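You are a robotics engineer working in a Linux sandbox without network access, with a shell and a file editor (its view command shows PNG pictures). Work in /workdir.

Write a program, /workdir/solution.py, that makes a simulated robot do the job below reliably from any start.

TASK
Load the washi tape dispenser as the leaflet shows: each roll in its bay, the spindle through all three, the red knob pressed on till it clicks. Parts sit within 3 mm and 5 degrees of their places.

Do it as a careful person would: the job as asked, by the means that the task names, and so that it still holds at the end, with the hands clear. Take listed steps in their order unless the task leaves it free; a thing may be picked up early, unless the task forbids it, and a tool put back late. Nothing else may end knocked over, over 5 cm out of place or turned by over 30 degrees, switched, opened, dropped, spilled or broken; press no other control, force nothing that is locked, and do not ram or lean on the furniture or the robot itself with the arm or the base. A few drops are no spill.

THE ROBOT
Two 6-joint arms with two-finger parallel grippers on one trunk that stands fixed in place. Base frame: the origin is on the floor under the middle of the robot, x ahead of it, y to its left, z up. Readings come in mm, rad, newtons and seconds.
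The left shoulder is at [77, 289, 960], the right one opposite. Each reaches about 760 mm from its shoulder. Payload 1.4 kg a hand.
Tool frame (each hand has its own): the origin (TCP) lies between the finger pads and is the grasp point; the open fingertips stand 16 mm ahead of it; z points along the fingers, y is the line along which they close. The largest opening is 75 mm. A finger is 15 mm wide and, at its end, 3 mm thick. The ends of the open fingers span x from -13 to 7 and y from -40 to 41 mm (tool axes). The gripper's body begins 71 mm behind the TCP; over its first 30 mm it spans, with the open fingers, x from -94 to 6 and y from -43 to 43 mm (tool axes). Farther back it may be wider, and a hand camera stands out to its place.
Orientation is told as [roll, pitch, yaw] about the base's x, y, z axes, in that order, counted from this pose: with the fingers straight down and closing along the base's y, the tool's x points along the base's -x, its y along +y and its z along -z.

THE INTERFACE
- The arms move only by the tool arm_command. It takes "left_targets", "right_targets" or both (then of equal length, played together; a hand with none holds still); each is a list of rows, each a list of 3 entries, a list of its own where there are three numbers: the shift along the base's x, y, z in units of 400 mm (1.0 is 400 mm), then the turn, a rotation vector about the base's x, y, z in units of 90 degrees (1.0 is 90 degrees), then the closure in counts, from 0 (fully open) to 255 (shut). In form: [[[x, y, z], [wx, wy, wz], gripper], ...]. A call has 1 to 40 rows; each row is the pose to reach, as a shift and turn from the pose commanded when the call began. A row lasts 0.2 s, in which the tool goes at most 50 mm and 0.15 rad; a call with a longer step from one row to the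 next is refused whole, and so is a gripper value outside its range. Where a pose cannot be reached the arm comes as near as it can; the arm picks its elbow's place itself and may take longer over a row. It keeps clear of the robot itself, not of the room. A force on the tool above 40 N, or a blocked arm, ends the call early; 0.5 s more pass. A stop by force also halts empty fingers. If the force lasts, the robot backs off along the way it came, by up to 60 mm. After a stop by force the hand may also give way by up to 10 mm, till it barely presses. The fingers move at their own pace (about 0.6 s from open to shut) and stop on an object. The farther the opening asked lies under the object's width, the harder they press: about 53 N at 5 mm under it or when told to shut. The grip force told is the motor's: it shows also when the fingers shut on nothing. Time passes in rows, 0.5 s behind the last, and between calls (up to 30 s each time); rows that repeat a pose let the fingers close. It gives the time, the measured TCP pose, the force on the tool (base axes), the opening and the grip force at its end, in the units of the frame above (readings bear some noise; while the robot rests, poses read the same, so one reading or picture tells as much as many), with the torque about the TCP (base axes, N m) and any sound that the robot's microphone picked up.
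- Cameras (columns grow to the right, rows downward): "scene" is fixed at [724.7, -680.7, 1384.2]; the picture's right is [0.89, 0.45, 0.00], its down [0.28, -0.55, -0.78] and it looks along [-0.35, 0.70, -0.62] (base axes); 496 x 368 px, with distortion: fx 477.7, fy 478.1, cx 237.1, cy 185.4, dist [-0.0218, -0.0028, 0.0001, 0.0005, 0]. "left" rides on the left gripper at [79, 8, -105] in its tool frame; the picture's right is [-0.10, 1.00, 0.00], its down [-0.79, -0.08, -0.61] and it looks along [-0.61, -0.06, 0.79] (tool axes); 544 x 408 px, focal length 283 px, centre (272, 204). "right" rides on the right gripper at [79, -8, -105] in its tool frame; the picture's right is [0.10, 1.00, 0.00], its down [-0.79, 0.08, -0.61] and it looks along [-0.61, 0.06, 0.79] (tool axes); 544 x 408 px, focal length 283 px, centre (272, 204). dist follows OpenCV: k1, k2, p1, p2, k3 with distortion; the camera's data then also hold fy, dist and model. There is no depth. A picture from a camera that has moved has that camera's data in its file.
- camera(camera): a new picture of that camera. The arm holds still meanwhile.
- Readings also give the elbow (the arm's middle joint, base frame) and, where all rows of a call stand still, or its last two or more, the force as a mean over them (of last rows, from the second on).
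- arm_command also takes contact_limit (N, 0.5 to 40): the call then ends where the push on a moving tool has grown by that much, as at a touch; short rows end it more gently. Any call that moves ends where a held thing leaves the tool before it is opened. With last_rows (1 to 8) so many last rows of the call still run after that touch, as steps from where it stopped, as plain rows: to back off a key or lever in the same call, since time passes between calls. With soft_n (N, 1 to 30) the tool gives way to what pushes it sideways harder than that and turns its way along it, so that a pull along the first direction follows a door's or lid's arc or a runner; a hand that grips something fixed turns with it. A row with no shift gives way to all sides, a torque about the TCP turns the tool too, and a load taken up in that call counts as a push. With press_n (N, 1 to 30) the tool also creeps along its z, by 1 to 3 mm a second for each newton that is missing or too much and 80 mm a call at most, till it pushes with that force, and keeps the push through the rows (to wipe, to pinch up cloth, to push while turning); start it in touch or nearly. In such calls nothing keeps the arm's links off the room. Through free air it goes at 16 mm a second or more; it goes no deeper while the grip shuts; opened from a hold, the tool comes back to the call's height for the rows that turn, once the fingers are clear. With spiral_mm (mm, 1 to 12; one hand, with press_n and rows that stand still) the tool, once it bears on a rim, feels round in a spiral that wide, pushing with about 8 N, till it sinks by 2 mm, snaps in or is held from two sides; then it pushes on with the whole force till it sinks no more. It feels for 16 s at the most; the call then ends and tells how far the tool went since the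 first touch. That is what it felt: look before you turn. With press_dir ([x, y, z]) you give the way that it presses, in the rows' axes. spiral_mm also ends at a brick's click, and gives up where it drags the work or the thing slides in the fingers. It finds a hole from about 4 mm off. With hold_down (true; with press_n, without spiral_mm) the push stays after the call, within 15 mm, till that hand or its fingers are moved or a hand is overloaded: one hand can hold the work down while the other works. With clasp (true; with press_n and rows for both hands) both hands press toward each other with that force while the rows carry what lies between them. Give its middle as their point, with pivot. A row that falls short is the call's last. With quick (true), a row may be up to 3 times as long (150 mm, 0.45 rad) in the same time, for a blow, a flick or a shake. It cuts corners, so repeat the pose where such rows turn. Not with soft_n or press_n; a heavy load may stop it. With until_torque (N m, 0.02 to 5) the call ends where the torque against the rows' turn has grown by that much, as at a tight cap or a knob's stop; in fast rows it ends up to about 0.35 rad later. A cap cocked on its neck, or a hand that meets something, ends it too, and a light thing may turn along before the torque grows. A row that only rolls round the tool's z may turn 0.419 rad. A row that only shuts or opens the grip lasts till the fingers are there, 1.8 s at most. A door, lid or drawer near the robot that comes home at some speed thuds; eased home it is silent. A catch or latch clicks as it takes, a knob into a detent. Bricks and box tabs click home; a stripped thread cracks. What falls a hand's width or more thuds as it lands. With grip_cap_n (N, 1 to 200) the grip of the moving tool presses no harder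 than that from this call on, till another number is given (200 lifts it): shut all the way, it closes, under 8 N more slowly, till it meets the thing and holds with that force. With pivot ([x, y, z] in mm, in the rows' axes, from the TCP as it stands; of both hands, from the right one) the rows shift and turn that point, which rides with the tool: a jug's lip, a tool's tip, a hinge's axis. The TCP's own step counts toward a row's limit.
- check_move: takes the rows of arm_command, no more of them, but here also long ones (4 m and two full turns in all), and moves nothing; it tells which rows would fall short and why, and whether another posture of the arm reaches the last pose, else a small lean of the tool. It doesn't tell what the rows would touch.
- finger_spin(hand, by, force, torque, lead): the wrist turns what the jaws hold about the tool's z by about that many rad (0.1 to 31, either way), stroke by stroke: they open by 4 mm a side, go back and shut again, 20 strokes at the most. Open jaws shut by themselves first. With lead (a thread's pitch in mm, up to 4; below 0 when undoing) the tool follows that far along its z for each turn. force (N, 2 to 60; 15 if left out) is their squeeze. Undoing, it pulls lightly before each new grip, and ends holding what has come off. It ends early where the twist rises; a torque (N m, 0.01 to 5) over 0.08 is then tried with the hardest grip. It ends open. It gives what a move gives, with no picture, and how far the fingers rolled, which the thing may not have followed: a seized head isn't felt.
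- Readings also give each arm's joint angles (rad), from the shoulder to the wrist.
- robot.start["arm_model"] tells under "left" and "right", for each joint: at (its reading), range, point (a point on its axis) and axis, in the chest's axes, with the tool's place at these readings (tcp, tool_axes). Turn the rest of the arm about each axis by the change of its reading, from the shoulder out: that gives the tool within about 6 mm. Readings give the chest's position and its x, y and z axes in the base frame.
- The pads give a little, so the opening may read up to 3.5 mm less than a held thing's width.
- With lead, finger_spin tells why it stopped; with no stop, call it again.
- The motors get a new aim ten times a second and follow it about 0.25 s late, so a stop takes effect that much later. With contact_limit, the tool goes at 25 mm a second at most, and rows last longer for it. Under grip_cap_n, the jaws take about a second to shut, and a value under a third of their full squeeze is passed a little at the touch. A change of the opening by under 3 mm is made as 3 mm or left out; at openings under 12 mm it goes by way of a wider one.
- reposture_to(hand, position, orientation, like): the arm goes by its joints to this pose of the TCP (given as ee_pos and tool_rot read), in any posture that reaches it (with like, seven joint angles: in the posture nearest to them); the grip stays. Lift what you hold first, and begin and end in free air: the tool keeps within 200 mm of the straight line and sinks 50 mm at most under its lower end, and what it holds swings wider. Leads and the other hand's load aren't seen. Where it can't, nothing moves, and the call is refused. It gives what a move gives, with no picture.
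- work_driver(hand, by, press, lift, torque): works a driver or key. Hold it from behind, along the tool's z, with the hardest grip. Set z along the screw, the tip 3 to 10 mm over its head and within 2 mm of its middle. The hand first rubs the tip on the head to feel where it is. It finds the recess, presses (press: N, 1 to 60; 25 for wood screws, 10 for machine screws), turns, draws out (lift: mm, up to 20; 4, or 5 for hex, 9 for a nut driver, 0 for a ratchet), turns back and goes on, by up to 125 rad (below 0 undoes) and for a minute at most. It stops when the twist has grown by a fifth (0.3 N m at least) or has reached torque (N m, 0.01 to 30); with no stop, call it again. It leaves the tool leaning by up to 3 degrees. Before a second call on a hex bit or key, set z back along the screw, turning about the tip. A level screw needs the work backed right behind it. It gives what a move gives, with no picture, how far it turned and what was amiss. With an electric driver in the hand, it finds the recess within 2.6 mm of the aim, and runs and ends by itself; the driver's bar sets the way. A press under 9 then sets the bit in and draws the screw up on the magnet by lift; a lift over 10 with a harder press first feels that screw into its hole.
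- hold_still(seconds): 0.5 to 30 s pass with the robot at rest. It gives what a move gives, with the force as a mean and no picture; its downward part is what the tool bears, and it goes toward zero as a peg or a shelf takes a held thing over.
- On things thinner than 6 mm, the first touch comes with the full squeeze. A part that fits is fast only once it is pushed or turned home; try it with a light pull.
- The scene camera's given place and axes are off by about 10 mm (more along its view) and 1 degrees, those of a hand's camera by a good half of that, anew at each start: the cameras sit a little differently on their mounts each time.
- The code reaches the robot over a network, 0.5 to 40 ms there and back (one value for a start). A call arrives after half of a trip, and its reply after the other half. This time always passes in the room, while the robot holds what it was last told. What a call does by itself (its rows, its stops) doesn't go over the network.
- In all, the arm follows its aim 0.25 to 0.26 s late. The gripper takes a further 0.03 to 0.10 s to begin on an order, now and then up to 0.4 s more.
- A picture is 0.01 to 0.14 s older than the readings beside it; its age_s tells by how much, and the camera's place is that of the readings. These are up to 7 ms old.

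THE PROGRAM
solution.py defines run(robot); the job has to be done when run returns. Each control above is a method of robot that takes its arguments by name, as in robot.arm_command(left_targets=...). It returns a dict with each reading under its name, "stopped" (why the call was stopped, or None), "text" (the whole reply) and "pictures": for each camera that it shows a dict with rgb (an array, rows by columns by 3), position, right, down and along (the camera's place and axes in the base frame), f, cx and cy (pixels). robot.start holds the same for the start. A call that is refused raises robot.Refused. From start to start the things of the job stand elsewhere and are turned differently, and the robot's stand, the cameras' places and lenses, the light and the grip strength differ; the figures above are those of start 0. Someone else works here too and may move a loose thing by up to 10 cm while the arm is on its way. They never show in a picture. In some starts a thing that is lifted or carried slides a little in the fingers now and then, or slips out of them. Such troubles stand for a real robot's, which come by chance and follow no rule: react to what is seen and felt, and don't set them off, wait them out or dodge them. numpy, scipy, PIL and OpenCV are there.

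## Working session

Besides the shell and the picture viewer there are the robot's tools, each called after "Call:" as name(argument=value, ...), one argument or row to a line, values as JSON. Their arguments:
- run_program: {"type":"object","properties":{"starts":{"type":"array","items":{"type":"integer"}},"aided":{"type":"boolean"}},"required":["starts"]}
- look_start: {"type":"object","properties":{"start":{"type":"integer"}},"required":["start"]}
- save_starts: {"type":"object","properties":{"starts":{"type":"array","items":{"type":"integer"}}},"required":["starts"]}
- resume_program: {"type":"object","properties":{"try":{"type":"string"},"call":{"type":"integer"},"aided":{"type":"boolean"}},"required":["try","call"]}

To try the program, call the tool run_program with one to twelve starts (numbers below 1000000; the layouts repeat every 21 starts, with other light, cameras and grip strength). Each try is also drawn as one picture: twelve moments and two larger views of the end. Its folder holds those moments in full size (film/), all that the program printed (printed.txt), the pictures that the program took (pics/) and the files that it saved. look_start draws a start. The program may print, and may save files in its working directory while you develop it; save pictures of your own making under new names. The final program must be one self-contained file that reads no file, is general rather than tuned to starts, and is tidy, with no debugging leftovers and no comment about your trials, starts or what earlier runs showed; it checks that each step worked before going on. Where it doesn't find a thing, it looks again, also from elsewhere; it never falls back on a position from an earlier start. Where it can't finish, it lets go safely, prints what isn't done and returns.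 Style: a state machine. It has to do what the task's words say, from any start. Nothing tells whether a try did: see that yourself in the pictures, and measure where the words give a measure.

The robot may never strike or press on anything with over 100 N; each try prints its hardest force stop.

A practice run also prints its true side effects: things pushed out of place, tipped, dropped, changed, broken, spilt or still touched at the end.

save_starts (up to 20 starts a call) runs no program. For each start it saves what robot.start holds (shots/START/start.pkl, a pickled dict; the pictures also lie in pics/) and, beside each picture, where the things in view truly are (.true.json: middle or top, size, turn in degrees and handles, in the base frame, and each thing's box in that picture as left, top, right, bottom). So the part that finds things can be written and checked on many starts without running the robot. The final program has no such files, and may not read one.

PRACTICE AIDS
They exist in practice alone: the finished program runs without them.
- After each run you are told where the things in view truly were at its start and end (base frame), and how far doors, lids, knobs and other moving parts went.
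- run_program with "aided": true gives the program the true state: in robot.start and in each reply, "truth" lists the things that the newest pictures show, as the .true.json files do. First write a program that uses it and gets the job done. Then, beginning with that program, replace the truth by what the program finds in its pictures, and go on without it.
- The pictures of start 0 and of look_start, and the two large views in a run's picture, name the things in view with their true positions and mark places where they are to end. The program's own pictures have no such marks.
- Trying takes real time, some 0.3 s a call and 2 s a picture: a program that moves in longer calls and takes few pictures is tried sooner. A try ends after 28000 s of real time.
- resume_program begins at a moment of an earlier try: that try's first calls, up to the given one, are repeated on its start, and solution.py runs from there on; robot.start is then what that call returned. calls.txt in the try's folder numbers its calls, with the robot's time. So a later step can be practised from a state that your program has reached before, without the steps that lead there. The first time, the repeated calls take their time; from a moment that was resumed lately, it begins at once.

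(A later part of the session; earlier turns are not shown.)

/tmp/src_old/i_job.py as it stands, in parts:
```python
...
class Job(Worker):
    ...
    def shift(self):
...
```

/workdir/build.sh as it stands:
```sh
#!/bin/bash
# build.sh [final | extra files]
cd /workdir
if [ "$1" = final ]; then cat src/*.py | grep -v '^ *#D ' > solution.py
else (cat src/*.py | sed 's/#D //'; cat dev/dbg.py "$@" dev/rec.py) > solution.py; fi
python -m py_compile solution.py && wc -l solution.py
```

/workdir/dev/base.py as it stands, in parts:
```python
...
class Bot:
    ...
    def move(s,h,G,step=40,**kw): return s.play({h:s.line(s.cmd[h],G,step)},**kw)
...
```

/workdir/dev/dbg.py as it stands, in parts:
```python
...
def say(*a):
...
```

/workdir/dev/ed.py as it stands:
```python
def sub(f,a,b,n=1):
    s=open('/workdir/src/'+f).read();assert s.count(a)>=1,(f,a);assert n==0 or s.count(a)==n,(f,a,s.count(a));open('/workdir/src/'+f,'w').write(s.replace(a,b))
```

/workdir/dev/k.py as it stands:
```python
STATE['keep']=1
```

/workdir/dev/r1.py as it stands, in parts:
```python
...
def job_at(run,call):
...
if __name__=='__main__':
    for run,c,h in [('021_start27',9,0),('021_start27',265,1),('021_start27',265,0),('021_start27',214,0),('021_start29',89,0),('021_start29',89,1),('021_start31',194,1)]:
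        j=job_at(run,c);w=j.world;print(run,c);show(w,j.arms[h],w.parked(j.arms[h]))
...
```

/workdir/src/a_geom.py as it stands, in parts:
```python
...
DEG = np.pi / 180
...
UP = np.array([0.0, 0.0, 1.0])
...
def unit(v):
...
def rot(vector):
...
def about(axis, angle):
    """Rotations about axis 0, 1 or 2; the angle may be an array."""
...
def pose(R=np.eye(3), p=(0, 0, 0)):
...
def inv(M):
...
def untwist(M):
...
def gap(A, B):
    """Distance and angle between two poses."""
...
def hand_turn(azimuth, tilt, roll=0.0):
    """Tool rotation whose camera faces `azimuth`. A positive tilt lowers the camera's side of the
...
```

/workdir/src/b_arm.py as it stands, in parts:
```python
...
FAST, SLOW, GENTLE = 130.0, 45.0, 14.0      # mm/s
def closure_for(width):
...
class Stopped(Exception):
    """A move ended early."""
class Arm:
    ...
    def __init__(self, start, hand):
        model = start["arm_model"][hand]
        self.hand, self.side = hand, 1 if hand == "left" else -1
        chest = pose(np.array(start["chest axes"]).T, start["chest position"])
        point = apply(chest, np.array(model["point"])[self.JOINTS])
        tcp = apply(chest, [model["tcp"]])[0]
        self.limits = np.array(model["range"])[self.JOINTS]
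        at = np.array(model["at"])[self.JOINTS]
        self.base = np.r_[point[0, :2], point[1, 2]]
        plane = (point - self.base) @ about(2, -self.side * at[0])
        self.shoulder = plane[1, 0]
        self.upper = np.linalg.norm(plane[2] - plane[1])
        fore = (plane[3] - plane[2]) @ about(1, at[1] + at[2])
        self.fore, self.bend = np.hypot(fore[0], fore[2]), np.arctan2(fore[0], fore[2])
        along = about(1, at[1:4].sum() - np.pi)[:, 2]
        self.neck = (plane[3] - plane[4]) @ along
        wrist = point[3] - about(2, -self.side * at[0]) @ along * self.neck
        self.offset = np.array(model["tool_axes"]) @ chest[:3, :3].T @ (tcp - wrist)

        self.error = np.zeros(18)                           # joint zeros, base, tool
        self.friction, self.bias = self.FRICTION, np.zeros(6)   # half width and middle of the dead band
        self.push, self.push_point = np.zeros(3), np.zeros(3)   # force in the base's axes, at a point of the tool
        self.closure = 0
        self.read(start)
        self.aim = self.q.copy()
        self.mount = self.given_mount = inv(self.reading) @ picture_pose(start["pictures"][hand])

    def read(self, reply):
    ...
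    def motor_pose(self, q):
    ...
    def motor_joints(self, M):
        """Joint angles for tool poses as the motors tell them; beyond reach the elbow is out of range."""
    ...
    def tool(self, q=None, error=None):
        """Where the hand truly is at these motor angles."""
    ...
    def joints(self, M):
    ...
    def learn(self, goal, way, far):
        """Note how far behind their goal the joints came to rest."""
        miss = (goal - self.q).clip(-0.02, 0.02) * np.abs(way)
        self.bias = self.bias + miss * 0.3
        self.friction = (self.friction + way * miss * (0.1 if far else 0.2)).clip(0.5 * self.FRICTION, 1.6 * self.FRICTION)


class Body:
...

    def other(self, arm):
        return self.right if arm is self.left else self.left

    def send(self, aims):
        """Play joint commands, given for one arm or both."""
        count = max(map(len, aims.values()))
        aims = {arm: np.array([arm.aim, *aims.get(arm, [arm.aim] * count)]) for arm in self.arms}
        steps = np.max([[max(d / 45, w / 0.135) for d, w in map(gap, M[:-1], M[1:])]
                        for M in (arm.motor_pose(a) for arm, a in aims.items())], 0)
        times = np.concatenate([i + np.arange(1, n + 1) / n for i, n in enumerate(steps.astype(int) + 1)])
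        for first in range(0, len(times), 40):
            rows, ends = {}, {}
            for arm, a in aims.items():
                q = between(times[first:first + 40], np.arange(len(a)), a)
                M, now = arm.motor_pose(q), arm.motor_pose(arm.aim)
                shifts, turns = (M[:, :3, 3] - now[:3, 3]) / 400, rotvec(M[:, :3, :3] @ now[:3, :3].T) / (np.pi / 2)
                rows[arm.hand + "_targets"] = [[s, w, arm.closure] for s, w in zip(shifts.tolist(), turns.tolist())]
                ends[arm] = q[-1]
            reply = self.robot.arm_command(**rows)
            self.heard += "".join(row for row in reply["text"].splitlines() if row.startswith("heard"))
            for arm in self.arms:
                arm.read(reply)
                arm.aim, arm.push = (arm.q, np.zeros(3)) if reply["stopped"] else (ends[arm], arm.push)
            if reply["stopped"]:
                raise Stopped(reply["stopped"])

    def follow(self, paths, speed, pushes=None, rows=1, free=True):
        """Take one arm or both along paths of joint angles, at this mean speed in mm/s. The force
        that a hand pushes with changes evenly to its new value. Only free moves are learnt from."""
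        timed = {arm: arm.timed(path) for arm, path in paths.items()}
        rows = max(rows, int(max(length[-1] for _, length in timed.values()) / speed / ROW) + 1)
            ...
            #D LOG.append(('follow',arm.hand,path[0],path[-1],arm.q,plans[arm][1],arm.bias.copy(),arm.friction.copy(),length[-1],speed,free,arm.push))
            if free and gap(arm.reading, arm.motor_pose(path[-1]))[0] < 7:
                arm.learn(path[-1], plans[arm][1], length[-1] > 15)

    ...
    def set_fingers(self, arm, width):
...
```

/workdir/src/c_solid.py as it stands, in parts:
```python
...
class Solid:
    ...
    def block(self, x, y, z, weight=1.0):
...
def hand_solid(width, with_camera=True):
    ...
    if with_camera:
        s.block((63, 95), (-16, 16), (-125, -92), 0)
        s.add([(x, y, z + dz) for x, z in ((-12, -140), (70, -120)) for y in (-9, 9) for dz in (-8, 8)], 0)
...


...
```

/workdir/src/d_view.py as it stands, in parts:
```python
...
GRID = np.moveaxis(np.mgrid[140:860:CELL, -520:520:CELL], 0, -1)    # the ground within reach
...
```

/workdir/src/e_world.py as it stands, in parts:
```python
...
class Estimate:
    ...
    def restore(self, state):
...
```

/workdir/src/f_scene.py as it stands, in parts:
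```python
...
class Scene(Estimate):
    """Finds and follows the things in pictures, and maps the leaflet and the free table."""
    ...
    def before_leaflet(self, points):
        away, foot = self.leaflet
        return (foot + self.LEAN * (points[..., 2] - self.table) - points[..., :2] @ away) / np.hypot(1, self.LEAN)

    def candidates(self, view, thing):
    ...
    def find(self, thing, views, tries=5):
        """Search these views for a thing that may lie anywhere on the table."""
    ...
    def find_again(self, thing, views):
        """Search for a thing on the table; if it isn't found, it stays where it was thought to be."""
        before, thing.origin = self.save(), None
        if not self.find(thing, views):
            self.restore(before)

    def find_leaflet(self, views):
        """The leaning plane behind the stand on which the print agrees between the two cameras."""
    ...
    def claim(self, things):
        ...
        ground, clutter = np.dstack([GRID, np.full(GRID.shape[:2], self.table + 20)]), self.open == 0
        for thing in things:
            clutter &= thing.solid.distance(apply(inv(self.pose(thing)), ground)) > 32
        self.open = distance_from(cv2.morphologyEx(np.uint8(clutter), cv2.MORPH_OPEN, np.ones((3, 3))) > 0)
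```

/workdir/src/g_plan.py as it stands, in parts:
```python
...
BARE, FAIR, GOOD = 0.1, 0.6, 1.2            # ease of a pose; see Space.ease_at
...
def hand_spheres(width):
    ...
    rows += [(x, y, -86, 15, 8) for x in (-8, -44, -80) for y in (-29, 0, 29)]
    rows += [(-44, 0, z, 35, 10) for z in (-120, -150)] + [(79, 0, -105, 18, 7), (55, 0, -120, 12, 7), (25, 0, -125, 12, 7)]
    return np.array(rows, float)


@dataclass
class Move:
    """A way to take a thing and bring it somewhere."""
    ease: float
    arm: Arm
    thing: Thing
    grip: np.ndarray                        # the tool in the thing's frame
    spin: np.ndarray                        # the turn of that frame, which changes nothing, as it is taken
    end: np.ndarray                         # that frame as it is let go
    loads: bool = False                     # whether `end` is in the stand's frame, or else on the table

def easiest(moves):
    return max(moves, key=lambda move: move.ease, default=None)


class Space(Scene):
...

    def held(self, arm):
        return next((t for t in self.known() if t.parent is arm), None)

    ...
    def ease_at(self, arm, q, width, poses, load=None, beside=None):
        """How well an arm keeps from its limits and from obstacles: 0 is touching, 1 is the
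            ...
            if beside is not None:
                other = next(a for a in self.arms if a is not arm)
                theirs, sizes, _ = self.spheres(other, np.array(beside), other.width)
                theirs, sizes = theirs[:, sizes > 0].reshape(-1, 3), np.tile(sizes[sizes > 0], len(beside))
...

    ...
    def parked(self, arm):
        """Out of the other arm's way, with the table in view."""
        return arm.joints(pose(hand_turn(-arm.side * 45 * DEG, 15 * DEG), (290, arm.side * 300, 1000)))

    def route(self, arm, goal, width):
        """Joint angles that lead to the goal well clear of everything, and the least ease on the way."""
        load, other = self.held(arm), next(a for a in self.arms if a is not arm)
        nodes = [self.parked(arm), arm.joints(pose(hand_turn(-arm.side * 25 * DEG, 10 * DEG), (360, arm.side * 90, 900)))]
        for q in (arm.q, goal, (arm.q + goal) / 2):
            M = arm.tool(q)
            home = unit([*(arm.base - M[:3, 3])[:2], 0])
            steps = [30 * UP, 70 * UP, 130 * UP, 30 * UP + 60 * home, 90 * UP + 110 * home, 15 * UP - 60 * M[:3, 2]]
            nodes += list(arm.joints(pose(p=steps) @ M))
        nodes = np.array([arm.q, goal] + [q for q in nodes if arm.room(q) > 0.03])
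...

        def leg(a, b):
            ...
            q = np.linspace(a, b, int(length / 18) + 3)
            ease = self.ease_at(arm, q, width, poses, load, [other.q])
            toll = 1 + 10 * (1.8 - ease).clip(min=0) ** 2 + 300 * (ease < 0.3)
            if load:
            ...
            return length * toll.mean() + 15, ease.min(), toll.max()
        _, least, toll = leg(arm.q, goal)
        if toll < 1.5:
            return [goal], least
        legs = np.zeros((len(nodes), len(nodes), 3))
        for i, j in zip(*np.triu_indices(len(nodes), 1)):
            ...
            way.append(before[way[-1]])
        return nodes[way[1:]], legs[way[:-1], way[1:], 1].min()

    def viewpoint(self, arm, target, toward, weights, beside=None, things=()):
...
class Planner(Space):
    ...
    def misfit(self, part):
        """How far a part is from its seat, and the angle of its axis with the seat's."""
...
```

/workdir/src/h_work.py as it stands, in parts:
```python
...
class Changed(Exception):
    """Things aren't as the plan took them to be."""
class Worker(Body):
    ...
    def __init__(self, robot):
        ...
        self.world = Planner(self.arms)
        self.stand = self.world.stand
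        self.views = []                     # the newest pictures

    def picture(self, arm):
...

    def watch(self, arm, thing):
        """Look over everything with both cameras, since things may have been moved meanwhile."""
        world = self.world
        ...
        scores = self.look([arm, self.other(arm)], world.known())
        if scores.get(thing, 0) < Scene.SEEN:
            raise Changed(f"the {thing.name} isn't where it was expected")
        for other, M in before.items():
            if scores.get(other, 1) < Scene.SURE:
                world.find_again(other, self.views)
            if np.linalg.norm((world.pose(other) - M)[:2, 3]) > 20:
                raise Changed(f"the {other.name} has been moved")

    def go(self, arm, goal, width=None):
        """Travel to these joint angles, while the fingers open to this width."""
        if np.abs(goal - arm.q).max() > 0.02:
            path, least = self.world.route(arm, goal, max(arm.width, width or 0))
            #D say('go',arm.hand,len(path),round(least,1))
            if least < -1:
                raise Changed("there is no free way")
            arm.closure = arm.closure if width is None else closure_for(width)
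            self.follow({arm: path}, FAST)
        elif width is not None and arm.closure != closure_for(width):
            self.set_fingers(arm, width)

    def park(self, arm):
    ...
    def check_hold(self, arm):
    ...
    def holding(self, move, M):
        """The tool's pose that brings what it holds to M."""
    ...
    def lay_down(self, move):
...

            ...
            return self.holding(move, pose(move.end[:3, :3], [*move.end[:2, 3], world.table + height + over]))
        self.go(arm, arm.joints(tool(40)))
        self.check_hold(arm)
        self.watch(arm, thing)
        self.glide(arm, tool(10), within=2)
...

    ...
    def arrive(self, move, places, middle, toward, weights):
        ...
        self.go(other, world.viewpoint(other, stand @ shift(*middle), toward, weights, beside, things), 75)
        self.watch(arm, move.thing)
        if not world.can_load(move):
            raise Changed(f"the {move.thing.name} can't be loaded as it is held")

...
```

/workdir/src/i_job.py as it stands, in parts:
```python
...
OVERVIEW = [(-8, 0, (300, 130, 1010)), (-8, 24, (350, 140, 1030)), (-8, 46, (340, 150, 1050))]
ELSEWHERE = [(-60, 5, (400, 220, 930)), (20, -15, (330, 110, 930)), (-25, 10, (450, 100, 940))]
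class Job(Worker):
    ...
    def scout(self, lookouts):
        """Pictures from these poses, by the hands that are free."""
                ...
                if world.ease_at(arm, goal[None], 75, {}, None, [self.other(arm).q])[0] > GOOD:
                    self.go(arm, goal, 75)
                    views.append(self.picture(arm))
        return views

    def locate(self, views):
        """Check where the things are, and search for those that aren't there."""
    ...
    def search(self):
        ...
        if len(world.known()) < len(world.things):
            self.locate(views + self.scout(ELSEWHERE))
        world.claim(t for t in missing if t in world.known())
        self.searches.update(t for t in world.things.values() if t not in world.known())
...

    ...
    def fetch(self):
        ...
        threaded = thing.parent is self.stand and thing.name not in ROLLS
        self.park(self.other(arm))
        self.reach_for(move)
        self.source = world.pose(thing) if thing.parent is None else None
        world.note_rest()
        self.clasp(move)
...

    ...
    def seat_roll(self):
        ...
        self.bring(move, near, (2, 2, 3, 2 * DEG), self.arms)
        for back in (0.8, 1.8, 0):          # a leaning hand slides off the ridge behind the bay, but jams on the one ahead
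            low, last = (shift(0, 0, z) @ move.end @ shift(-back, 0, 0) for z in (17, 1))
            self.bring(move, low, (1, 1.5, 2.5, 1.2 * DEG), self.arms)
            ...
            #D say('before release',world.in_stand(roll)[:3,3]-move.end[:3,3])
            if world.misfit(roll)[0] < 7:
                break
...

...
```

View /workdir/v/a.png

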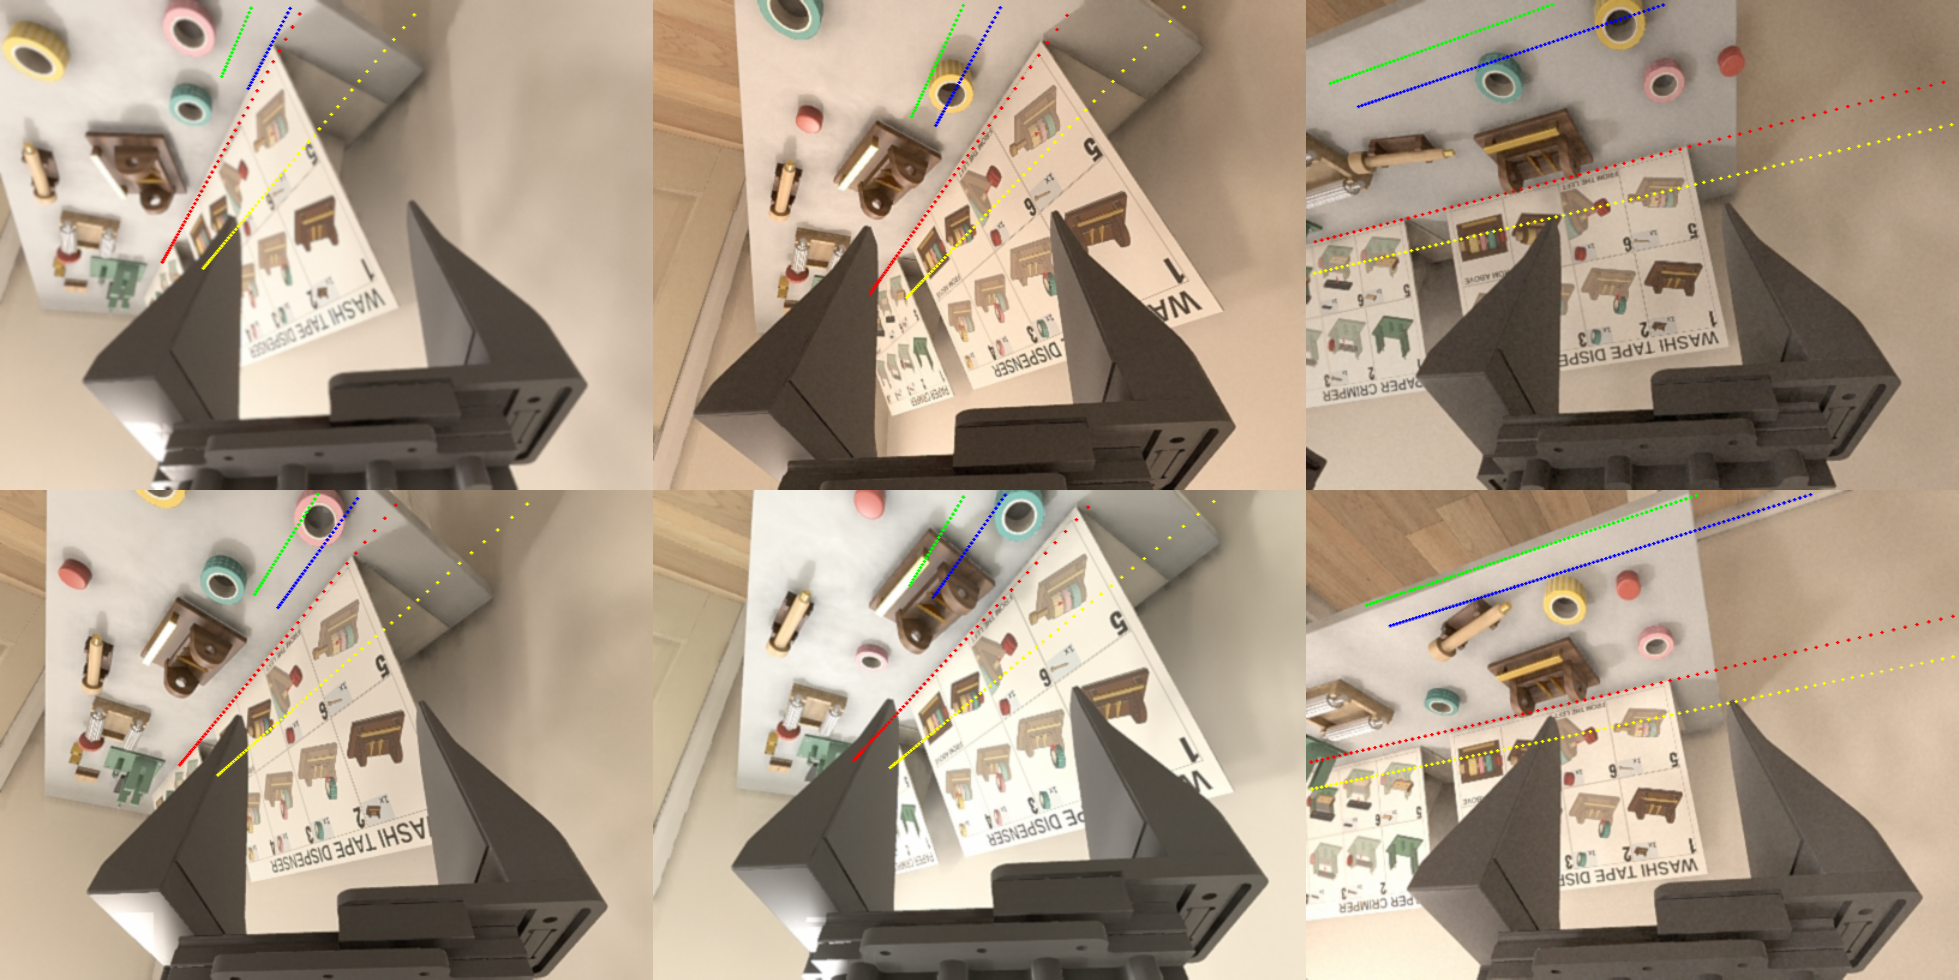

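```bash
cd /workdir/dev && export OMP_NUM_THREADS=1 OPENBLAS_NUM_THREADS=1 && python - <<'E'
from ed import sub
# --- stops
sub('b_arm.py','''        self.closure = 0
        self.read(start)
''','''        self.closure = 0
        self.moves_since_stop = np.inf
        self.read(start)
''')
sub('b_arm.py','''        """Note how far behind their goal the joints came to rest."""
        miss = (goal - self.q).clip(-0.02, 0.02) * np.abs(way)
        self.bias = self.bias + miss * 0.3
        self.friction = (self.friction + way * miss * (0.1 if far else 0.2)).clip(0.5 * self.FRICTION, 1.6 * self.FRICTION)
''','''        """Note how far from their goal the joints came to rest. After a stop, that tells where the command is."""
        wanted = self.motor_pose(goal)
        if self.moves_since_stop < 4 and far:
            self.moves_since_stop += 1
            off = np.r_[(self.reading - wanted)[:3, 3], untwist(inv(wanted) @ self.reading)[3:]] / self.moves_since_stop
            self.aim = self.motor_joints(shift(*off[:3]) @ self.motor_pose(self.aim) @ pose(rot(off[3:])))
        elif gap(self.reading, wanted)[0] < 7:
            miss = (goal - self.q).clip(-0.02, 0.02) * np.abs(way)
            self.bias = self.bias + miss * 0.3
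            self.friction = np.clip(self.friction + way * miss * (0.1 if far else 0.2), 0.5 * self.FRICTION, 1.6 * self.FRICTION)
''')
sub('b_arm.py','''            reply = self.robot.arm_command(**rows)
            self.heard += "".join(row for row in reply["text"].splitlines() if row.startswith("heard"))
            for arm in self.arms:
                arm.read(reply)
                arm.aim, arm.push = (arm.q, np.zeros(3)) if reply["stopped"] else (ends[arm], arm.push)
            if reply["stopped"]:
                raise Stopped(reply["stopped"])
''','''            reply = self.take_in(self.robot.arm_command(**rows))
            if reply["stopped"]:
                self.take_in(self.robot.hold_still(seconds=1))
                for arm in self.arms:
                    arm.aim, arm.push, arm.moves_since_stop = arm.q, np.zeros(3), 0
                raise Stopped(reply["stopped"])
            for arm in self.arms:
                arm.aim = ends[arm]

    def take_in(self, reply):
        self.heard += "".join(row for row in reply["text"].splitlines() if row.startswith("heard"))
        for arm in self.arms:
            arm.read(reply)
        return reply
''')
sub('b_arm.py','''            if free and gap(arm.reading, arm.motor_pose(path[-1]))[0] < 7:
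''','''            if free:
''')
# --- shapes
sub('g_plan.py','''    rows += [(-44, 0, z, 35, 10) for z in (-120, -150)] + [(79, 0, -105, 18, 7), (55, 0, -120, 12, 7), (25, 0, -125, 12, 7)]
''','''    rows += [(-44, 0, -120, 35, 10), (-44, 0, -150, 35, 10), (-78, 0, -115, 20, 8)]
    rows += [(84, 0, -112, 21, 7), (55, 0, -120, 12, 7), (25, 0, -125, 12, 7)]      # the camera on its bracket
''')
sub('c_solid.py','s.block((63, 95), (-16, 16), (-125, -92), 0)','s.block((67, 101), (-16, 16), (-129, -95), 0)')
sub('f_scene.py','''        return (foot + self.LEAN * (points[..., 2] - self.table) - points[..., :2] @ away) / np.hypot(1, self.LEAN)
''','''        back = np.minimum(self.LEAN * (points[..., 2] - self.table), 165)       # higher up there is a wall
        return (foot + back - points[..., :2] @ away) / np.hypot(1, self.LEAN)
''')
# --- routes
sub('g_plan.py','''        return arm.joints(pose(hand_turn(-arm.side * 45 * DEG, 15 * DEG), (290, arm.side * 300, 1000)))

    def route(self, arm, goal, width):
        """Joint angles that lead to the goal well clear of everything, and the least ease on the way."""
        load, other = self.held(arm), next(a for a in self.arms if a is not arm)
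''','''        places = [(290 - k, arm.side * (300 - k), 1000) for k in (0, 20, 40, 60)]
        q = arm.joints(pose(hand_turn(-arm.side * 45 * DEG, 15 * DEG), places))
        return q[self.ease_at(arm, q, 75, {}).clip(max=1.8).argmax()]

    def aside(self, arm):
        """Low over the table on the arm's own side, for a hand that holds something."""
        load, spots = self.held(arm), GRID[::8, ::8][self.inland[::8, ::8] > 40]
        turns = about(2, np.arange(-90, 91, 30) * DEG) @ arm.tool()[:3, :3]
        tools = pose(turns[:, None], np.c_[spots, np.full(len(spots), self.table + 125)]).reshape(-1, 4, 4)
        q = arm.joints(tools)
        ease = self.ease_at(arm, q, arm.width, {load: None}, load).clip(max=1.8)
        return q[np.argmax(ease + arm.side * tools[:, 1, 3].clip(-250, 250) / 400 - 0.1 * np.abs(q - arm.q).max(1))]

    def route(self, arm, goal, width, beside):
        """The best way to these joint angles, while the other arm is in the posture `beside`."""
        load, other = self.held(arm), self.other(arm)
''')
sub('g_plan.py','''            home = unit([*(arm.base - M[:3, 3])[:2], 0])
            steps = [30 * UP, 70 * UP, 130 * UP, 30 * UP + 60 * home, 90 * UP + 110 * home, 15 * UP - 60 * M[:3, 2]]
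''','''            home, away = (unit([*d[:2], 0]) for d in (arm.base - M[:3, 3], M[:3, 3] - other.tool(beside)[:3, 3]))
            steps = [30 * UP, 70 * UP, 130 * UP, 30 * UP + 60 * home, 90 * UP + 110 * home, 35 * UP + 60 * away,
                     15 * UP - 60 * M[:3, 2]]
''')
sub('g_plan.py','ease = self.ease_at(arm, q, width, poses, load, [other.q])\n','ease = self.ease_at(arm, q, width, poses, load, [beside])\n')
sub('g_plan.py','''        _, least, toll = leg(arm.q, goal)
        if toll < 1.5:
            return [goal], least
''','''        cost, least, toll = leg(arm.q, goal)
        if toll < 1.5:
            return Route([goal], cost, least, True)
''')
sub('g_plan.py','''        return nodes[way[1:]], legs[way[:-1], way[1:], 1].min()
''','''        costs, eases, _ = legs[way[:-1], way[1:]].T
        ends = [self.ease_at(arm, q[None], width, poses, load, b)[0] for q, b in ((arm.q, [beside]), (goal, None))]
        return Route(nodes[way[1:]], costs.sum(), eases.min(), eases.min() > min(0.4, *ends) - 0.15)
''')
sub('g_plan.py','''def easiest(moves):''','''@dataclass
class Route:
    path: np.ndarray                        # joint angles
    cost: float
    ease: float                             # the least on the way
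    safe: bool


def easiest(moves):''')
sub('g_plan.py','''                other = next(a for a in self.arms if a is not arm)
''','''                other = self.other(arm)
''')
sub('g_plan.py','''        other = next(a for a in self.arms if a is not arm)
        beside = [other.q] if''','''        other = self.other(arm)
        beside = [other.q] if''')
sub('g_plan.py','''    def held(self, arm):''','''    def other(self, arm):
        return self.arms[arm is self.arms[0]]

    def held(self, arm):''')
sub('b_arm.py','''    def other(self, arm):
        return self.right if arm is self.left else self.left

''','')
sub('h_work.py','''        self.stand = self.world.stand
        self.views = []                     # the newest pictures
''','''        self.stand, self.other = self.world.stand, self.world.other
        self.views = []                     # the newest pictures
        self.alarms = Counter()             # how often each thing was missed while the work was on another
''')
sub('h_work.py','''        """Travel to these joint angles, while the fingers open to this width."""
        if np.abs(goal - arm.q).max() > 0.02:
            path, least = self.world.route(arm, goal, max(arm.width, width or 0))
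            #D say('go',arm.hand,len(path),round(least,1))
            if least < -1:
                raise Changed("there is no free way")
            arm.closure = arm.closure if width is None else closure_for(width)
            self.follow({arm: path}, FAST)
        elif width is not None and arm.closure != closure_for(width):
            self.set_fingers(arm, width)
''','''        """Travel to these joint angles, while the fingers open to this width. An idle arm makes way."""
        world, other, span = self.world, self.other(arm), max(arm.width, width or 0)
        if np.abs(goal - arm.q).max() < 0.02:
            if width is not None and arm.closure != closure_for(width):
                self.set_fingers(arm, width)
            return
        route, parked = world.route(arm, goal, span, other.q), world.parked(other)
        if route.ease < GOOD + 0.3 and not world.held(other) and np.abs(parked - other.q).max() > 0.1:
            first, then = world.route(other, parked, other.width, arm.q), world.route(arm, goal, span, parked)
            if first.safe and first.cost + then.cost < route.cost + 500 and then.ease > route.ease:
                #D say('go',other.hand,len(first.path),round(first.ease,1),'makes way',round(route.ease,1))
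                self.follow({other: first.path}, FAST)
                route = then
        #D say('go',arm.hand,len(route.path),round(route.ease,1))
        if not route.safe:
            raise Changed("there is no free way")
        arm.closure = arm.closure if width is None else closure_for(width)
        self.follow({arm: route.path}, FAST if route.ease > FAIR else 0.6 * FAST)
''')
sub('h_work.py','''    def watch(self, arm, thing):
        """Look over everything with both cameras, since things may have been moved meanwhile."""''','''    def watch(self, arm, *things):
        """See these things and look over all others, since they may have been moved meanwhile."""''')
sub('h_work.py','''        if scores.get(thing, 0) < Scene.SEEN:
            raise Changed(f"the {thing.name} isn't where it was expected")
        for other, M in before.items():
            if scores.get(other, 1) < Scene.SURE:
                world.find_again(other, self.views)
            if np.linalg.norm((world.pose(other) - M)[:2, 3]) > 20:
                raise Changed(f"the {other.name} has been moved")
''','''        for thing in things:
            if scores.get(thing, 0) < Scene.SEEN:
                raise Changed(f"the {thing.name} isn't where it was expected")
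        for other, M in before.items():
            score = scores.get(other, 1)
            if score < Scene.SURE and not world.find_again(other, self.views) and score < 0.15 and self.alarms[other] < 2:
                self.alarms[other] += 1
                raise Changed(f"the {other.name} isn't where it was expected")
            if np.linalg.norm((world.pose(other) - M)[:2, 3]) > 20:
                raise Changed(f"the {other.name} has been moved")
''')
sub('f_scene.py','''        if not self.find(thing, views):
            self.restore(before)

''','''        found = self.find(thing, views)
        if not found:
            self.restore(before)
        return found

''')
sub('h_work.py','''        self.watch(arm, move.thing)
        if not world.can_load''','''        self.watch(arm, self.stand, move.thing)
        if not world.can_load''')
sub('h_work.py','''        self.go(arm, arm.joints(tool(40)))
        self.check_hold(arm)
''','''        self.park(self.other(arm))
        self.go(arm, arm.joints(tool(40)))
        self.check_hold(arm)
''')
sub('i_job.py','''            self.locate(views + self.scout(ELSEWHERE))
''','''            for arm in filter(world.held, self.arms):
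                self.go(arm, world.aside(arm))
                views += [self.picture(arm)] + self.scout(OVERVIEW[:2])
            self.locate(views + self.scout(ELSEWHERE))
''')
sub('i_job.py','''                    self.go(arm, goal, 75)
                    views.append(self.picture(arm))
''','''                    with suppress(Changed):
                        self.go(arm, goal, 75)
                        views.append(self.picture(arm))
''')
sub('i_job.py','''        for back in (0.8, 1.8, 0):          # a leaning hand slides off the ridge behind the bay, but jams on the one ahead
''','''        for back, drop in ((0.8, 7), (1.8, 9), (0, 11)):        # a leaning hand jams only on the ridge ahead of it
''')
sub('i_job.py','if world.misfit(roll)[0] < 7:','if world.misfit(roll)[0] < drop:')
E
cat > r2.py <<'E'
from r1 import *
class Fake:
    pass
def trial(run,c,steps):
    j=job_at(run,c);j.other=j.world.other;j.alarms=Counter()
    def follow(paths,speed):
        for a,p in paths.items(): a.q=p[-1];a.reading=a.motor_pose(a.q)
    j.follow=follow;j.set_fingers=lambda *a:None;print(run,c);t=time.time()
    try: steps(j)
    except Changed as e: print('CHANGED',e)
    print('%.1fs'%(time.time()-t))
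exec(open('/workdir/src/h_work.py').read().replace('#D ',''));exec(open('/workdir/src/i_job.py').read())
import r1;r1.Job=Job;r1.Changed=Changed
trial('021_start27',265,lambda j:(j.park(j.right),j.park(j.left)))
trial('021_start27',9,lambda j:j.park(j.left))
trial('021_start29',70,lambda j:j.go(j.right,j.right.joints(j.holding(j.move,shift(0,0,40)@j.move.end))))
trial('021_start29',58,lambda j:(j.go(j.right,j.world.aside(j.right)),print(j.right.tool())))
trial('021_start31',194,lambda j:(j.park(j.right),j.park(j.left)))
trial('020_start22',351,lambda j:(j.park(j.left),j.park(j.right)))
E
python r2.py
```

```text
021_start27 265
  0 go left 3 0.4 makes way 1.0
  0 go right 1 2.0
1.1s
021_start27 9
  0 go left 1 2.0
0.0s
021_start29 70
  0 go left 1 2.0 makes way -1.1
  0 go right 2 1.3
1.5s
021_start29 58
  0 go right 1 2.0
[[  -0.2   -0.9    0.5  684. ]
 [  -0.5    0.5    0.7 -264. ]
 [  -0.8   -0.1   -0.5  861.4]
 [   0.     0.     0.     1. ]]
0.1s
021_start31 194
  0 go left 2 0.5 makes way 0.6
  0 go right 1 2.0
1.4s
020_start22 351
  0 go right 1 2.0 makes way 0.3
  0 go left 1 2.0
0.5s
```

```bash
cd /workdir/dev && export OMP_NUM_THREADS=1 OPENBLAS_NUM_THREADS=1 && python - <<'E'
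from ed import sub
sub('g_plan.py','''GRID[::8, ::8][self.inland[::8, ::8] > 40]''','''GRID[::8, ::8][np.minimum(self.inland, self.open)[::8, ::8] > 40]''')
sub('g_plan.py','''tools[:, 1, 3].clip(-250, 250) / 400 - 0.1 *''','''tools[:, 1, 3].clip(-200, 200) / 400 - 0.2 *''')
E
python r2.py | grep -A3 "29 58"; cd .. && ./build.sh dev/k.py
```

```text
021_start29 58
  0 go right 1 2.0
[[   0.1   -1.     0.   588. ]
 [  -0.5   -0.     0.8 -200. ]
2200 solution.py
```

Call:
run_program(
  starts=[27,29,32,54,55,56,57,58],
)

```text
start 27: the program ran to its end; ended at 276 s after 167 calls; force stops 0; side effects: washi teal is still touched; picture: runs/022_start27/film.png
truly, at the start (base frame, mm): dispenser stand middle [571.0, -173.0, 772.0], turned -19.0 degrees; teal washi roll middle [490.0, -43.0, 750.0], turned -15.0 degrees; pink washi roll middle [408.0, 6.0, 748.0], turned -126.0 degrees; yellow washi roll middle [388.0, -149.0, 753.0], turned 53.0 degrees; spindle middle [528.0, -306.0, 764.0], turned -40.0 degrees; red end knob middle [314.0, -76.0, 749.0], turned -144.0 degrees; spindle rest middle [533.0, -310.0, 752.0], turned -40.0 degrees; dispenser leaflet middle [652.0, -12.0, 880.0], turned -45.0 degrees
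truly, at the end (base frame, mm): dispenser stand middle [538.0, -185.0, 772.0], turned -60.0 degrees; teal washi roll middle [476.0, -33.0, 880.0], turned 3.0 degrees; pink washi roll middle [414.0, 12.0, 748.0], turned -125.0 degrees; yellow washi roll middle [388.0, -149.0, 753.0], turned 53.0 degrees; spindle middle [528.0, -306.0, 764.0], turned -40.0 degrees; red end knob middle [314.0, -76.0, 749.0], turned -144.0 degrees; dispenser leaflet middle [652.0, -12.0, 880.0], turned -45.0 degrees; spindle rest middle [533.0, -310.0, 752.0], turned -40.0 degrees
seat_roll: there is no free way
seat_roll: there is no free way
seat_roll: there is no free way
set_down: stopped in row 40 (right hand): the held thing left the tool; the commanded pose is now the measured one
seat_roll: there is no free way
seat_roll: there is no free way
seat_roll: there is no free way
seat_roll: something is in the way
seat_roll: something is in the way
seat_roll: something is in the way
set_down: something is in the way
set_down: row 9 steps farther than a row can; nothing moved
give_up: row 9 steps farther than a row can; nothing moved
give_up: row 9 steps farther than a row can; nothing moved
give_up: row 9 steps farther than a row can; nothing moved
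Not done: the teal roll isn't in its place.
Not done: the pink roll isn't in its place.
Not done: the yellow roll isn't in its place.
Not done: the spindle isn't in its place.
Not done: the knob isn't in its place.

start 29: the program ran to its end; ended at 452 s after 270 calls; force stops 0; side effects: none; picture: runs/022_start29/film.png
truly, at the start (base frame, mm): dispenser stand middle [510.0, 46.0, 772.0], turned -55.0 degrees; teal washi roll middle [434.0, 163.0, 750.0], turned 47.0 degrees; pink washi roll middle [605.0, -83.0, 748.0], turned 3.0 degrees; yellow washi roll middle [317.0, 46.0, 753.0], turned 117.0 degrees; spindle middle [501.0, -140.0, 764.0], turned -54.0 degrees; red end knob middle [394.0, 26.0, 749.0], turned -73.0 degrees; spindle rest middle [505.0, -145.0, 752.0], turned -54.0 degrees; red-wheeled roller middle [701.0, -291.0, 767.0], turned 105.0 degrees; roller rest middle [716.0, -260.0, 754.0], turned -45.0 degrees
truly, at the end (base frame, mm): dispenser stand middle [506.0, -11.0, 772.0], turned -58.0 degrees; teal washi roll middle [499.0, 17.0, 783.0], turned 32.0 degrees; pink washi roll middle [512.0, -4.0, 783.0], turned 32.0 degrees; yellow washi roll middle [526.0, -26.0, 783.0], turned 32.0 degrees; spindle middle [515.0, -8.0, 783.0], turned -148.0 degrees; red end knob middle [481.0, 45.0, 783.0], turned 32.0 degrees; spindle rest middle [505.0, -144.0, 752.0], turned -53.0 degrees; dispenser leaflet middle [652.0, 129.0, 880.0], turned -45.0 degrees
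fetch: the stand isn't where it was expected

start 32: the program ran to its end; ended at 484 s after 288 calls; force stops 0; side effects: none; picture: runs/022_start32/film.png
truly, at the start (base frame, mm): dispenser stand middle [579.0, -40.0, 772.0], turned -34.0 degrees; teal washi roll middle [360.0, 65.0, 750.0], turned 101.0 degrees; pink washi roll middle [454.0, 144.0, 748.0], turned 141.0 degrees; yellow washi roll middle [485.0, 73.0, 753.0], turned 117.0 degrees; spindle middle [477.0, -96.0, 764.0], turned -32.0 degrees; red end knob middle [326.0, 126.0, 749.0], turned -33.0 degrees; spindle rest middle [482.0, -99.0, 752.0], turned -32.0 degrees; dispenser leaflet middle [637.0, 147.0, 880.0], turned -45.0 degrees
truly, at the end (base frame, mm): dispenser stand middle [519.0, -19.0, 772.0], turned -40.0 degrees; teal washi roll middle [504.0, 5.0, 783.0], turned -130.0 degrees; pink washi roll middle [524.0, -11.0, 783.0], turned -130.0 degrees; yellow washi roll middle [543.0, -28.0, 783.0], turned -130.0 degrees; spindle middle [527.0, -14.0, 783.0], turned -130.0 degrees; red end knob middle [479.0, 27.0, 783.0], turned 50.0 degrees; spindle rest middle [479.0, -101.0, 752.0], turned -33.0 degrees; dispenser leaflet middle [637.0, 147.0, 880.0], turned -45.0 degrees
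seat_roll: the spindle isn't where it was expected
fetch: the spindle isn't held well

start 54: the program ran to its end; ended at 486 s after 283 calls; force stops 0; side effects: none; picture: runs/022_start54/film.png
truly, at the start (base frame, mm): dispenser stand middle [551.0, -64.0, 772.0], turned -41.0 degrees; teal washi roll middle [432.0, 33.0, 750.0], turned -152.0 degrees; pink washi roll middle [348.0, 3.0, 748.0], turned -148.0 degrees; yellow washi roll middle [417.0, -94.0, 753.0], turned -63.0 degrees; spindle middle [519.0, -220.0, 764.0], turned -59.0 degrees; red end knob middle [695.0, -166.0, 749.0], turned -80.0 degrees; spindle rest middle [522.0, -225.0, 752.0], turned -59.0 degrees; red-wheeled roller middle [700.0, -361.0, 767.0], turned 105.0 degrees; dispenser leaflet middle [652.0, 58.0, 880.0], turned -45.0 degrees; roller rest middle [716.0, -331.0, 754.0], turned -45.0 degrees; plain fluted roller middle [738.0, -308.0, 767.0], turned 87.0 degrees
truly, at the end (base frame, mm): dispenser stand middle [538.0, -75.0, 772.0], turned -49.0 degrees; teal washi roll middle [527.0, -48.0, 783.0], turned 41.0 degrees; pink washi roll middle [543.0, -67.0, 783.0], turned 41.0 degrees; yellow washi roll middle [560.0, -87.0, 783.0], turned 41.0 degrees; spindle middle [546.0, -71.0, 783.0], turned -139.0 degrees; red end knob middle [505.0, -23.0, 783.0], turned 41.0 degrees; spindle rest middle [522.0, -225.0, 752.0], turned -60.0 degrees
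fetch: the teal isn't where it was expected

start 55: the program ran to its end; ended at 563 s after 343 calls; force stops 1, the hardest at 40 N; side effects: none; picture: runs/022_start55/film.png
truly, at the start (base frame, mm): dispenser stand middle [547.0, 68.0, 772.0], turned 41.0 degrees; teal washi roll middle [429.0, 178.0, 750.0], turned -144.0 degrees; pink washi roll middle [276.0, 226.0, 748.0], turned 136.0 degrees; yellow washi roll middle [330.0, 75.0, 753.0], turned -165.0 degrees; spindle middle [452.0, -5.0, 764.0], turned -41.0 degrees; red end knob middle [339.0, 251.0, 749.0], turned 152.0 degrees; spindle rest middle [456.0, -9.0, 752.0], turned -41.0 degrees; dispenser leaflet middle [617.0, 235.0, 880.0], turned -45.0 degrees
truly, at the end (base frame, mm): dispenser stand middle [521.0, 81.0, 772.0], turned -60.0 degrees; teal washi roll middle [515.0, 109.0, 783.0], turned 30.0 degrees; pink washi roll middle [528.0, 87.0, 783.0], turned -150.0 degrees; yellow washi roll middle [541.0, 64.0, 783.0], turned 30.0 degrees; spindle middle [530.0, 83.0, 783.0], turned -150.0 degrees; red end knob middle [498.0, 138.0, 783.0], turned -150.0 degrees; dispenser leaflet middle [617.0, 235.0, 880.0], turned -45.0 degrees; spindle rest middle [455.0, -10.0, 752.0], turned -43.0 degrees
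fetch: the stand isn't where it was expected
fetch: stopped in row 14 (right hand): the force on the tool passed its limit at 40 N (the readings are from after the stop); the commanded pose is now the measured one

start 56: the program ran to its end; ended at 446 s after 260 calls; force stops 0; side effects: none; picture: runs/022_start56/film.png
truly, at the start (base frame, mm): dispenser stand middle [539.0, 63.0, 772.0], turned -171.0 degrees; teal washi roll middle [542.0, 164.0, 750.0], turned 1.0 degrees; pink washi roll middle [560.0, 234.0, 748.0], turned 108.0 degrees; yellow washi roll middle [596.0, -43.0, 753.0], turned 19.0 degrees; spindle middle [533.0, -133.0, 764.0], turned -87.0 degrees; red end knob middle [475.0, -46.0, 749.0], turned 129.0 degrees; spindle rest middle [533.0, -140.0, 752.0], turned -87.0 degrees; red-wheeled roller middle [490.0, -301.0, 767.0], turned 60.0 degrees; roller rest middle [522.0, -290.0, 754.0], turned -90.0 degrees; plain fluted roller middle [554.0, -290.0, 767.0], turned 42.0 degrees; dispenser leaflet middle [736.0, 62.0, 880.0], turned -88.0 degrees; bearing block middle [467.0, -460.0, 752.0], turned -90.0 degrees
truly, at the end (base frame, mm): dispenser stand middle [540.0, 59.0, 772.0], turned -70.0 degrees; teal washi roll middle [539.0, 87.0, 783.0], turned -160.0 degrees; pink washi roll middle [548.0, 64.0, 783.0], turned 20.0 degrees; yellow washi roll middle [557.0, 39.0, 783.0], turned -160.0 degrees; spindle middle [549.0, 59.0, 783.0], turned -160.0 degrees; red end knob middle [528.0, 119.0, 783.0], turned -160.0 degrees; red-wheeled roller middle [490.0, -301.0, 767.0], turned 60.0 degrees; bearing block middle [467.0, -460.0, 752.0], turned -90.0 degrees; roller rest middle [522.0, -290.0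, 754.0], turned -90.0 degrees; plain fluted roller middle [554.0, -290.0, 767.0], turned 42.0 degrees; spindle rest middle [533.0, -139.0, 752.0], turned -87.0 degrees

start 57: the program ran to its end; ended at 507 s after 295 calls; force stops 0; side effects: none; picture: runs/022_start57/film.png
truly, at the start (base frame, mm): dispenser stand middle [535.0, 62.0, 772.0], turned 134.0 degrees; teal washi roll middle [409.0, 194.0, 750.0], turned -11.0 degrees; pink washi roll middle [274.0, 212.0, 748.0], turned 89.0 degrees; yellow washi roll middle [334.0, 157.0, 753.0], turned 56.0 degrees; spindle middle [457.0, -14.0, 764.0], turned -57.0 degrees; red end knob middle [375.0, 77.0, 749.0], turned 159.0 degrees; spindle rest middle [461.0, -19.0, 752.0], turned -57.0 degrees; dispenser leaflet middle [649.0, 167.0, 880.0], turned -47.0 degrees
truly, at the end (base frame, mm): dispenser stand middle [478.0, 99.0, 772.0], turned -51.0 degrees; teal washi roll middle [467.0, 127.0, 783.0], turned 39.0 degrees; pink washi roll middle [483.0, 107.0, 783.0], turned -141.0 degrees; yellow washi roll middle [500.0, 86.0, 783.0], turned -141.0 degrees; spindle middle [486.0, 103.0, 783.0], turned -141.0 degrees; red end knob middle [446.0, 152.0, 783.0], turned -141.0 degrees; dispenser leaflet middle [649.0, 167.0, 880.0], turned -47.0 degrees; spindle rest middle [460.0, -20.0, 752.0], turned -57.0 degrees
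fetch: the stand isn't where it was expected

start 58: the program ran to its end; ended at 335 s after 214 calls; force stops 0; side effects: none; picture: runs/022_start58/film.png
truly, at the start (base frame, mm): dispenser stand middle [508.0, 17.0, 772.0], turned -53.0 degrees; teal washi roll middle [445.0, 131.0, 750.0], turned -125.0 degrees; pink washi roll middle [386.0, 177.0, 748.0], turned -131.0 degrees; yellow washi roll middle [280.0, 9.0, 753.0], turned 57.0 degrees; spindle middle [574.0, -175.0, 764.0], turned -47.0 degrees; red end knob middle [629.0, -130.0, 749.0], turned 56.0 degrees; dispenser leaflet middle [625.0, 140.0, 880.0], turned -47.0 degrees
truly, at the end (base frame, mm): dispenser stand middle [501.0, 2.0, 772.0], turned -40.0 degrees; teal washi roll middle [486.0, 26.0, 783.0], turned 50.0 degrees; pink washi roll middle [505.0, 10.0, 783.0], turned -132.0 degrees; yellow washi roll middle [525.0, -7.0, 783.0], turned 50.0 degrees; spindle middle [509.0, 7.0, 783.0], turned -130.0 degrees; red end knob middle [679.0, -159.0, 749.0], turned 41.0 degrees; spindle rest middle [579.0, -179.0, 752.0], turned -46.0 degrees; dispenser leaflet middle [625.0, 140.0, 880.0], turned -47.0 degrees
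fetch: the knob isn't where it was expected
Not done: the knob isn't in its place.
```

```bash
cd /workdir/dev && ./sum.sh 022
```

```text
--- 022_start27
9 stand right 1.7 [540. -180.]
38 teal right 1.0 load go54:0.2 !!54 there is no free way!! go58:0.1 !!58 there is no free way!!~ go61:0.1 !!61 there is no free way!! <66 'stopped in row 40 (right hand): the held th> !!67 stopped in row 40 (right hand): the held thing left !!
72 teal right 0.9 load go86:0.2 !!86 there is no free way!! go90:0.2 !!90 there is no free way!! go94:0.2 !!94 there is no free way!!
108 teal right 1.3 load~ go119:0.3~ (123r spi0.34). !!130 something is in the way!! go136:0.1 !!141 something is in the way!! go146:0.1 !!151 something is in the way!! go153:0.2 go155:0.2~ !!160 something is in the way!! go163:0.2 !!164 row 9 steps farther than a row can; nothing moved!! go164:0.2 !!165 row 9 steps farther than a row can; nothing moved!! go165:0.2 !!166 row 9 steps farther than a row can; nothing moved!! go166:0.2 !!167 row 9 steps farther than a row can; nothing moved!! | end cpu 67 pics 76
--- 022_start29
9 stand left 1.7 [460. 60.] (13l sta-0.03) (13r sta0.22) !!13 the stand isn't where it was expected!!
19 teal left 1.3 load... rel[-0.8 0.1 2.9]
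58 pink right 1.7 [440. -60.]
84 pink left 1.5 load... rel[-0.3 0.2 3.9]
119 yellow left 1.3 load... rel[-0. 0.3 1.6]
161 spindle right 2.0 load~.~... i102/0:1.3 i85/1.0:-5.4 i55/0:2.2 i20/0:2.2 i0/1.0:1.6
218 knob left 1.9 load~.. eng2.5:0.2 p20 <254 'heard: snap']>
 tea[-1.1 0.2 -0.6] 1.1 pin[-0.2 0.1 0.] 0.3 yel[-0.9 0.2 0.] 0.4 spi[0.6 -0.2 0.2] 0.5 kno[1. 0.1 -0.] 0.2 | end cpu 82 pics 115
--- 022_start32
9 yellow left 1.7 [400. -40.]
30 stand right 1.7 [520. -20.]
53 teal left 1.8 load... rel[-0.7 0.3 2.]
87 pink left 1.6 load... rel[1. 0.1 3.9]
121 yellow left 1.1 load~ (136l spi-0.04) (136r spi0.04) !!136 the spindle isn't where it was expected!! (145l spi0.14)~... rel[-0.5 0.3 1.6]
164 spindle right 0.9 load~ !!179 the spindle isn't held well!!~~~~~~
187 spindle right 1.5 load.. i102/0:0.4 i85/1.0:-7.7 i55/0:0.6 i20/0:1.5 i0/1.0:1.1
234 knob left 2.1 load~... eng2.5:-0.3 p20 <272 'heard: snap']>
 tea[-0.8 -0.1 -0.2] 0.1 pin[0.8 0.3 -0.2] 1.0 yel[-1. 0. -0.4] 0.7 spi[0.6 0. 0.5] 0.4 kno[0.9 0.1 -0.] 0.2 | end cpu 95 pics 128
--- 022_start54
9 stand right 1.7 [540. -80.]
39 teal right 1.5 load (42r tea-0.26) !!42 the teal isn't where it was expected!!
47 teal left 1.3 load... rel[-0.2 -0.2 1.8]~
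83 pink left 1.2 load~... rel[-0.2 0. 3.3]
120 yellow left 1.5 load... rel[-0.2 0.3 3.9]
155 spindle right 1.6 load (159l yel0.29).. i102/0:0.5 i85/1.0:-7.2 i55/0:1.5 i20/0:0.4 (199l spi0.22) i0/1.0:2.4
204 knob right 1.1 [440. -100.] (219l yel0.30)
226 knob left 2.1 load~~... eng2.5:-0.3 p20 <267 'heard: snap']>
 tea[-0.4 0. -0.2] 0.8 pin[-0.5 -0. -0.3] 0.4 yel[0. -0. 0.1] 0.4 spi[1. -0.2 0.4] 0.4 kno[0.8 -0.4 -0.2] 0.1 | end cpu 86 pics 121
--- 022_start55
9 stand left 1.4 [500. 100.] (13l sta0.03) (13r sta0.01) !!13 the stand isn't where it was expected!!~
19 stand left 1.7 [540. 60.]
47 stand right 1.7 [520. 80.]
76 teal left 1.7 [400. 240.]~
103 teal left 2.1 load... rel[-0.8 -0.3 0.9]
137 pink left 1.4 load~... rel[0.9 -0.3 5.2]
173 yellow left 1.2 load~.... rel[-0.6 -1.3 1.6]
216 spindle right 1.7 load.. i102/0:6.7 i102/1.0:-4.6 i85/1.0:-7. i55/0:0.1 i20/0:1.3~ i0/1.0:8. i0/2.0:-0.7
267 knob left 1.6 load <268 'stopped in row 14 (right hand): the force o> !!269 stopped in row 14 (right hand): the force on the too!!
276 knob left 1.7 load... eng2.5:-1.6 p20 <327 'heard: snap']>
 tea[-0.5 -0. -0.1] 0.1 pin[0.5 -0.1 -0.4] 0.6 yel[-0.5 0.1 -0.1] 0.5 spi[0.3 -0.2 0.1] 0.1 kno[0.7 0.2 -0.1] 0.2 | end cpu 100 pics 140
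--- 022_start56
9 yellow right 1.7 [460. 140.]
34 stand left 1.7 [540. 60.]
57 teal left 0.9 load... rel[-0.6 -0.6 0.2]
93 pink left 1.3 load... rel[0.9 -0.4 3.9]
125 yellow left 0.7 load~... rel[0. -1. 1.2]
160 spindle right 1.2 load.. i102/0:-0.8 i85/1.0:-5.3 i55/0:-0.4 i20/0:0.3 i0/1.0:0.
202 knob left 2.0 load... eng2.5:-2.6 p20 <244 'heard: snap']>
 tea[-0.2 -0.1 -0.4] 0.4 pin[0.6 0.1 0.1] 0.9 yel[-0.6 0.2 -0.5] 0.1 spi[0.3 -0.1 -0.] 0.2 kno[0.8 -0.1 -0.1] 0.2 | end cpu 68 pics 115
--- 022_start57
9 stand left 1.6 [480. 120.] (13l sta0.02) (13r sta0.13) !!13 the stand isn't where it was expected!!
19 stand right 1.7 [480. 120.]
51 stand left 1.7 [480. 100.]~
75 teal left 0.7 load~... rel[-0.8 -0.5 0.7]
115 pink left 1.5 load~~... rel[0.9 0.6 3.4]
155 yellow left 1.4 load... rel[0.5 -0.4 1.2]
191 spindle right 1.8 load.. i102/0:-0.1 i85/1.0:11.4 i85/2.0:-12.4 i55/0:-2.1 i20/0:-0.1 i0/1.0:-0.4
238 knob left 1.7 load (253r spi0.23)... eng2.5:0.3 p20 <279 'heard: snap']>
 tea[-0.7 0.2 -0.5] 0.2 pin[0. -0.2 -0.4] 0.4 yel[-0.5 -0.2 -0.2] 0.6 spi[0.7 -0.3 0.5] 0.4 kno[0.9 -0.1 0.1] 0.2 | end cpu 88 pics 123
--- 022_start58
9 stand left 1.7 [500. 0.]
35 teal left 2.1 load... rel[-0.3 0.5 1.2]
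73 pink left 1.4 load.... rel[1.1 0.4 3.8]
121 yellow left 1.6 load~... rel[-0.1 -0.5 1.1]
155 spindle right 1.8 load.. i102/0:-0.3 i85/1.0:-7.4 i55/0:0.3 i20/0:0.2 i0/1.0:0.5
200 knob right 1.7 [480. -80.] (205r kno-0.26) !!205 the knob isn't where it was expected!!~ | end cpu 67 pics 97
```

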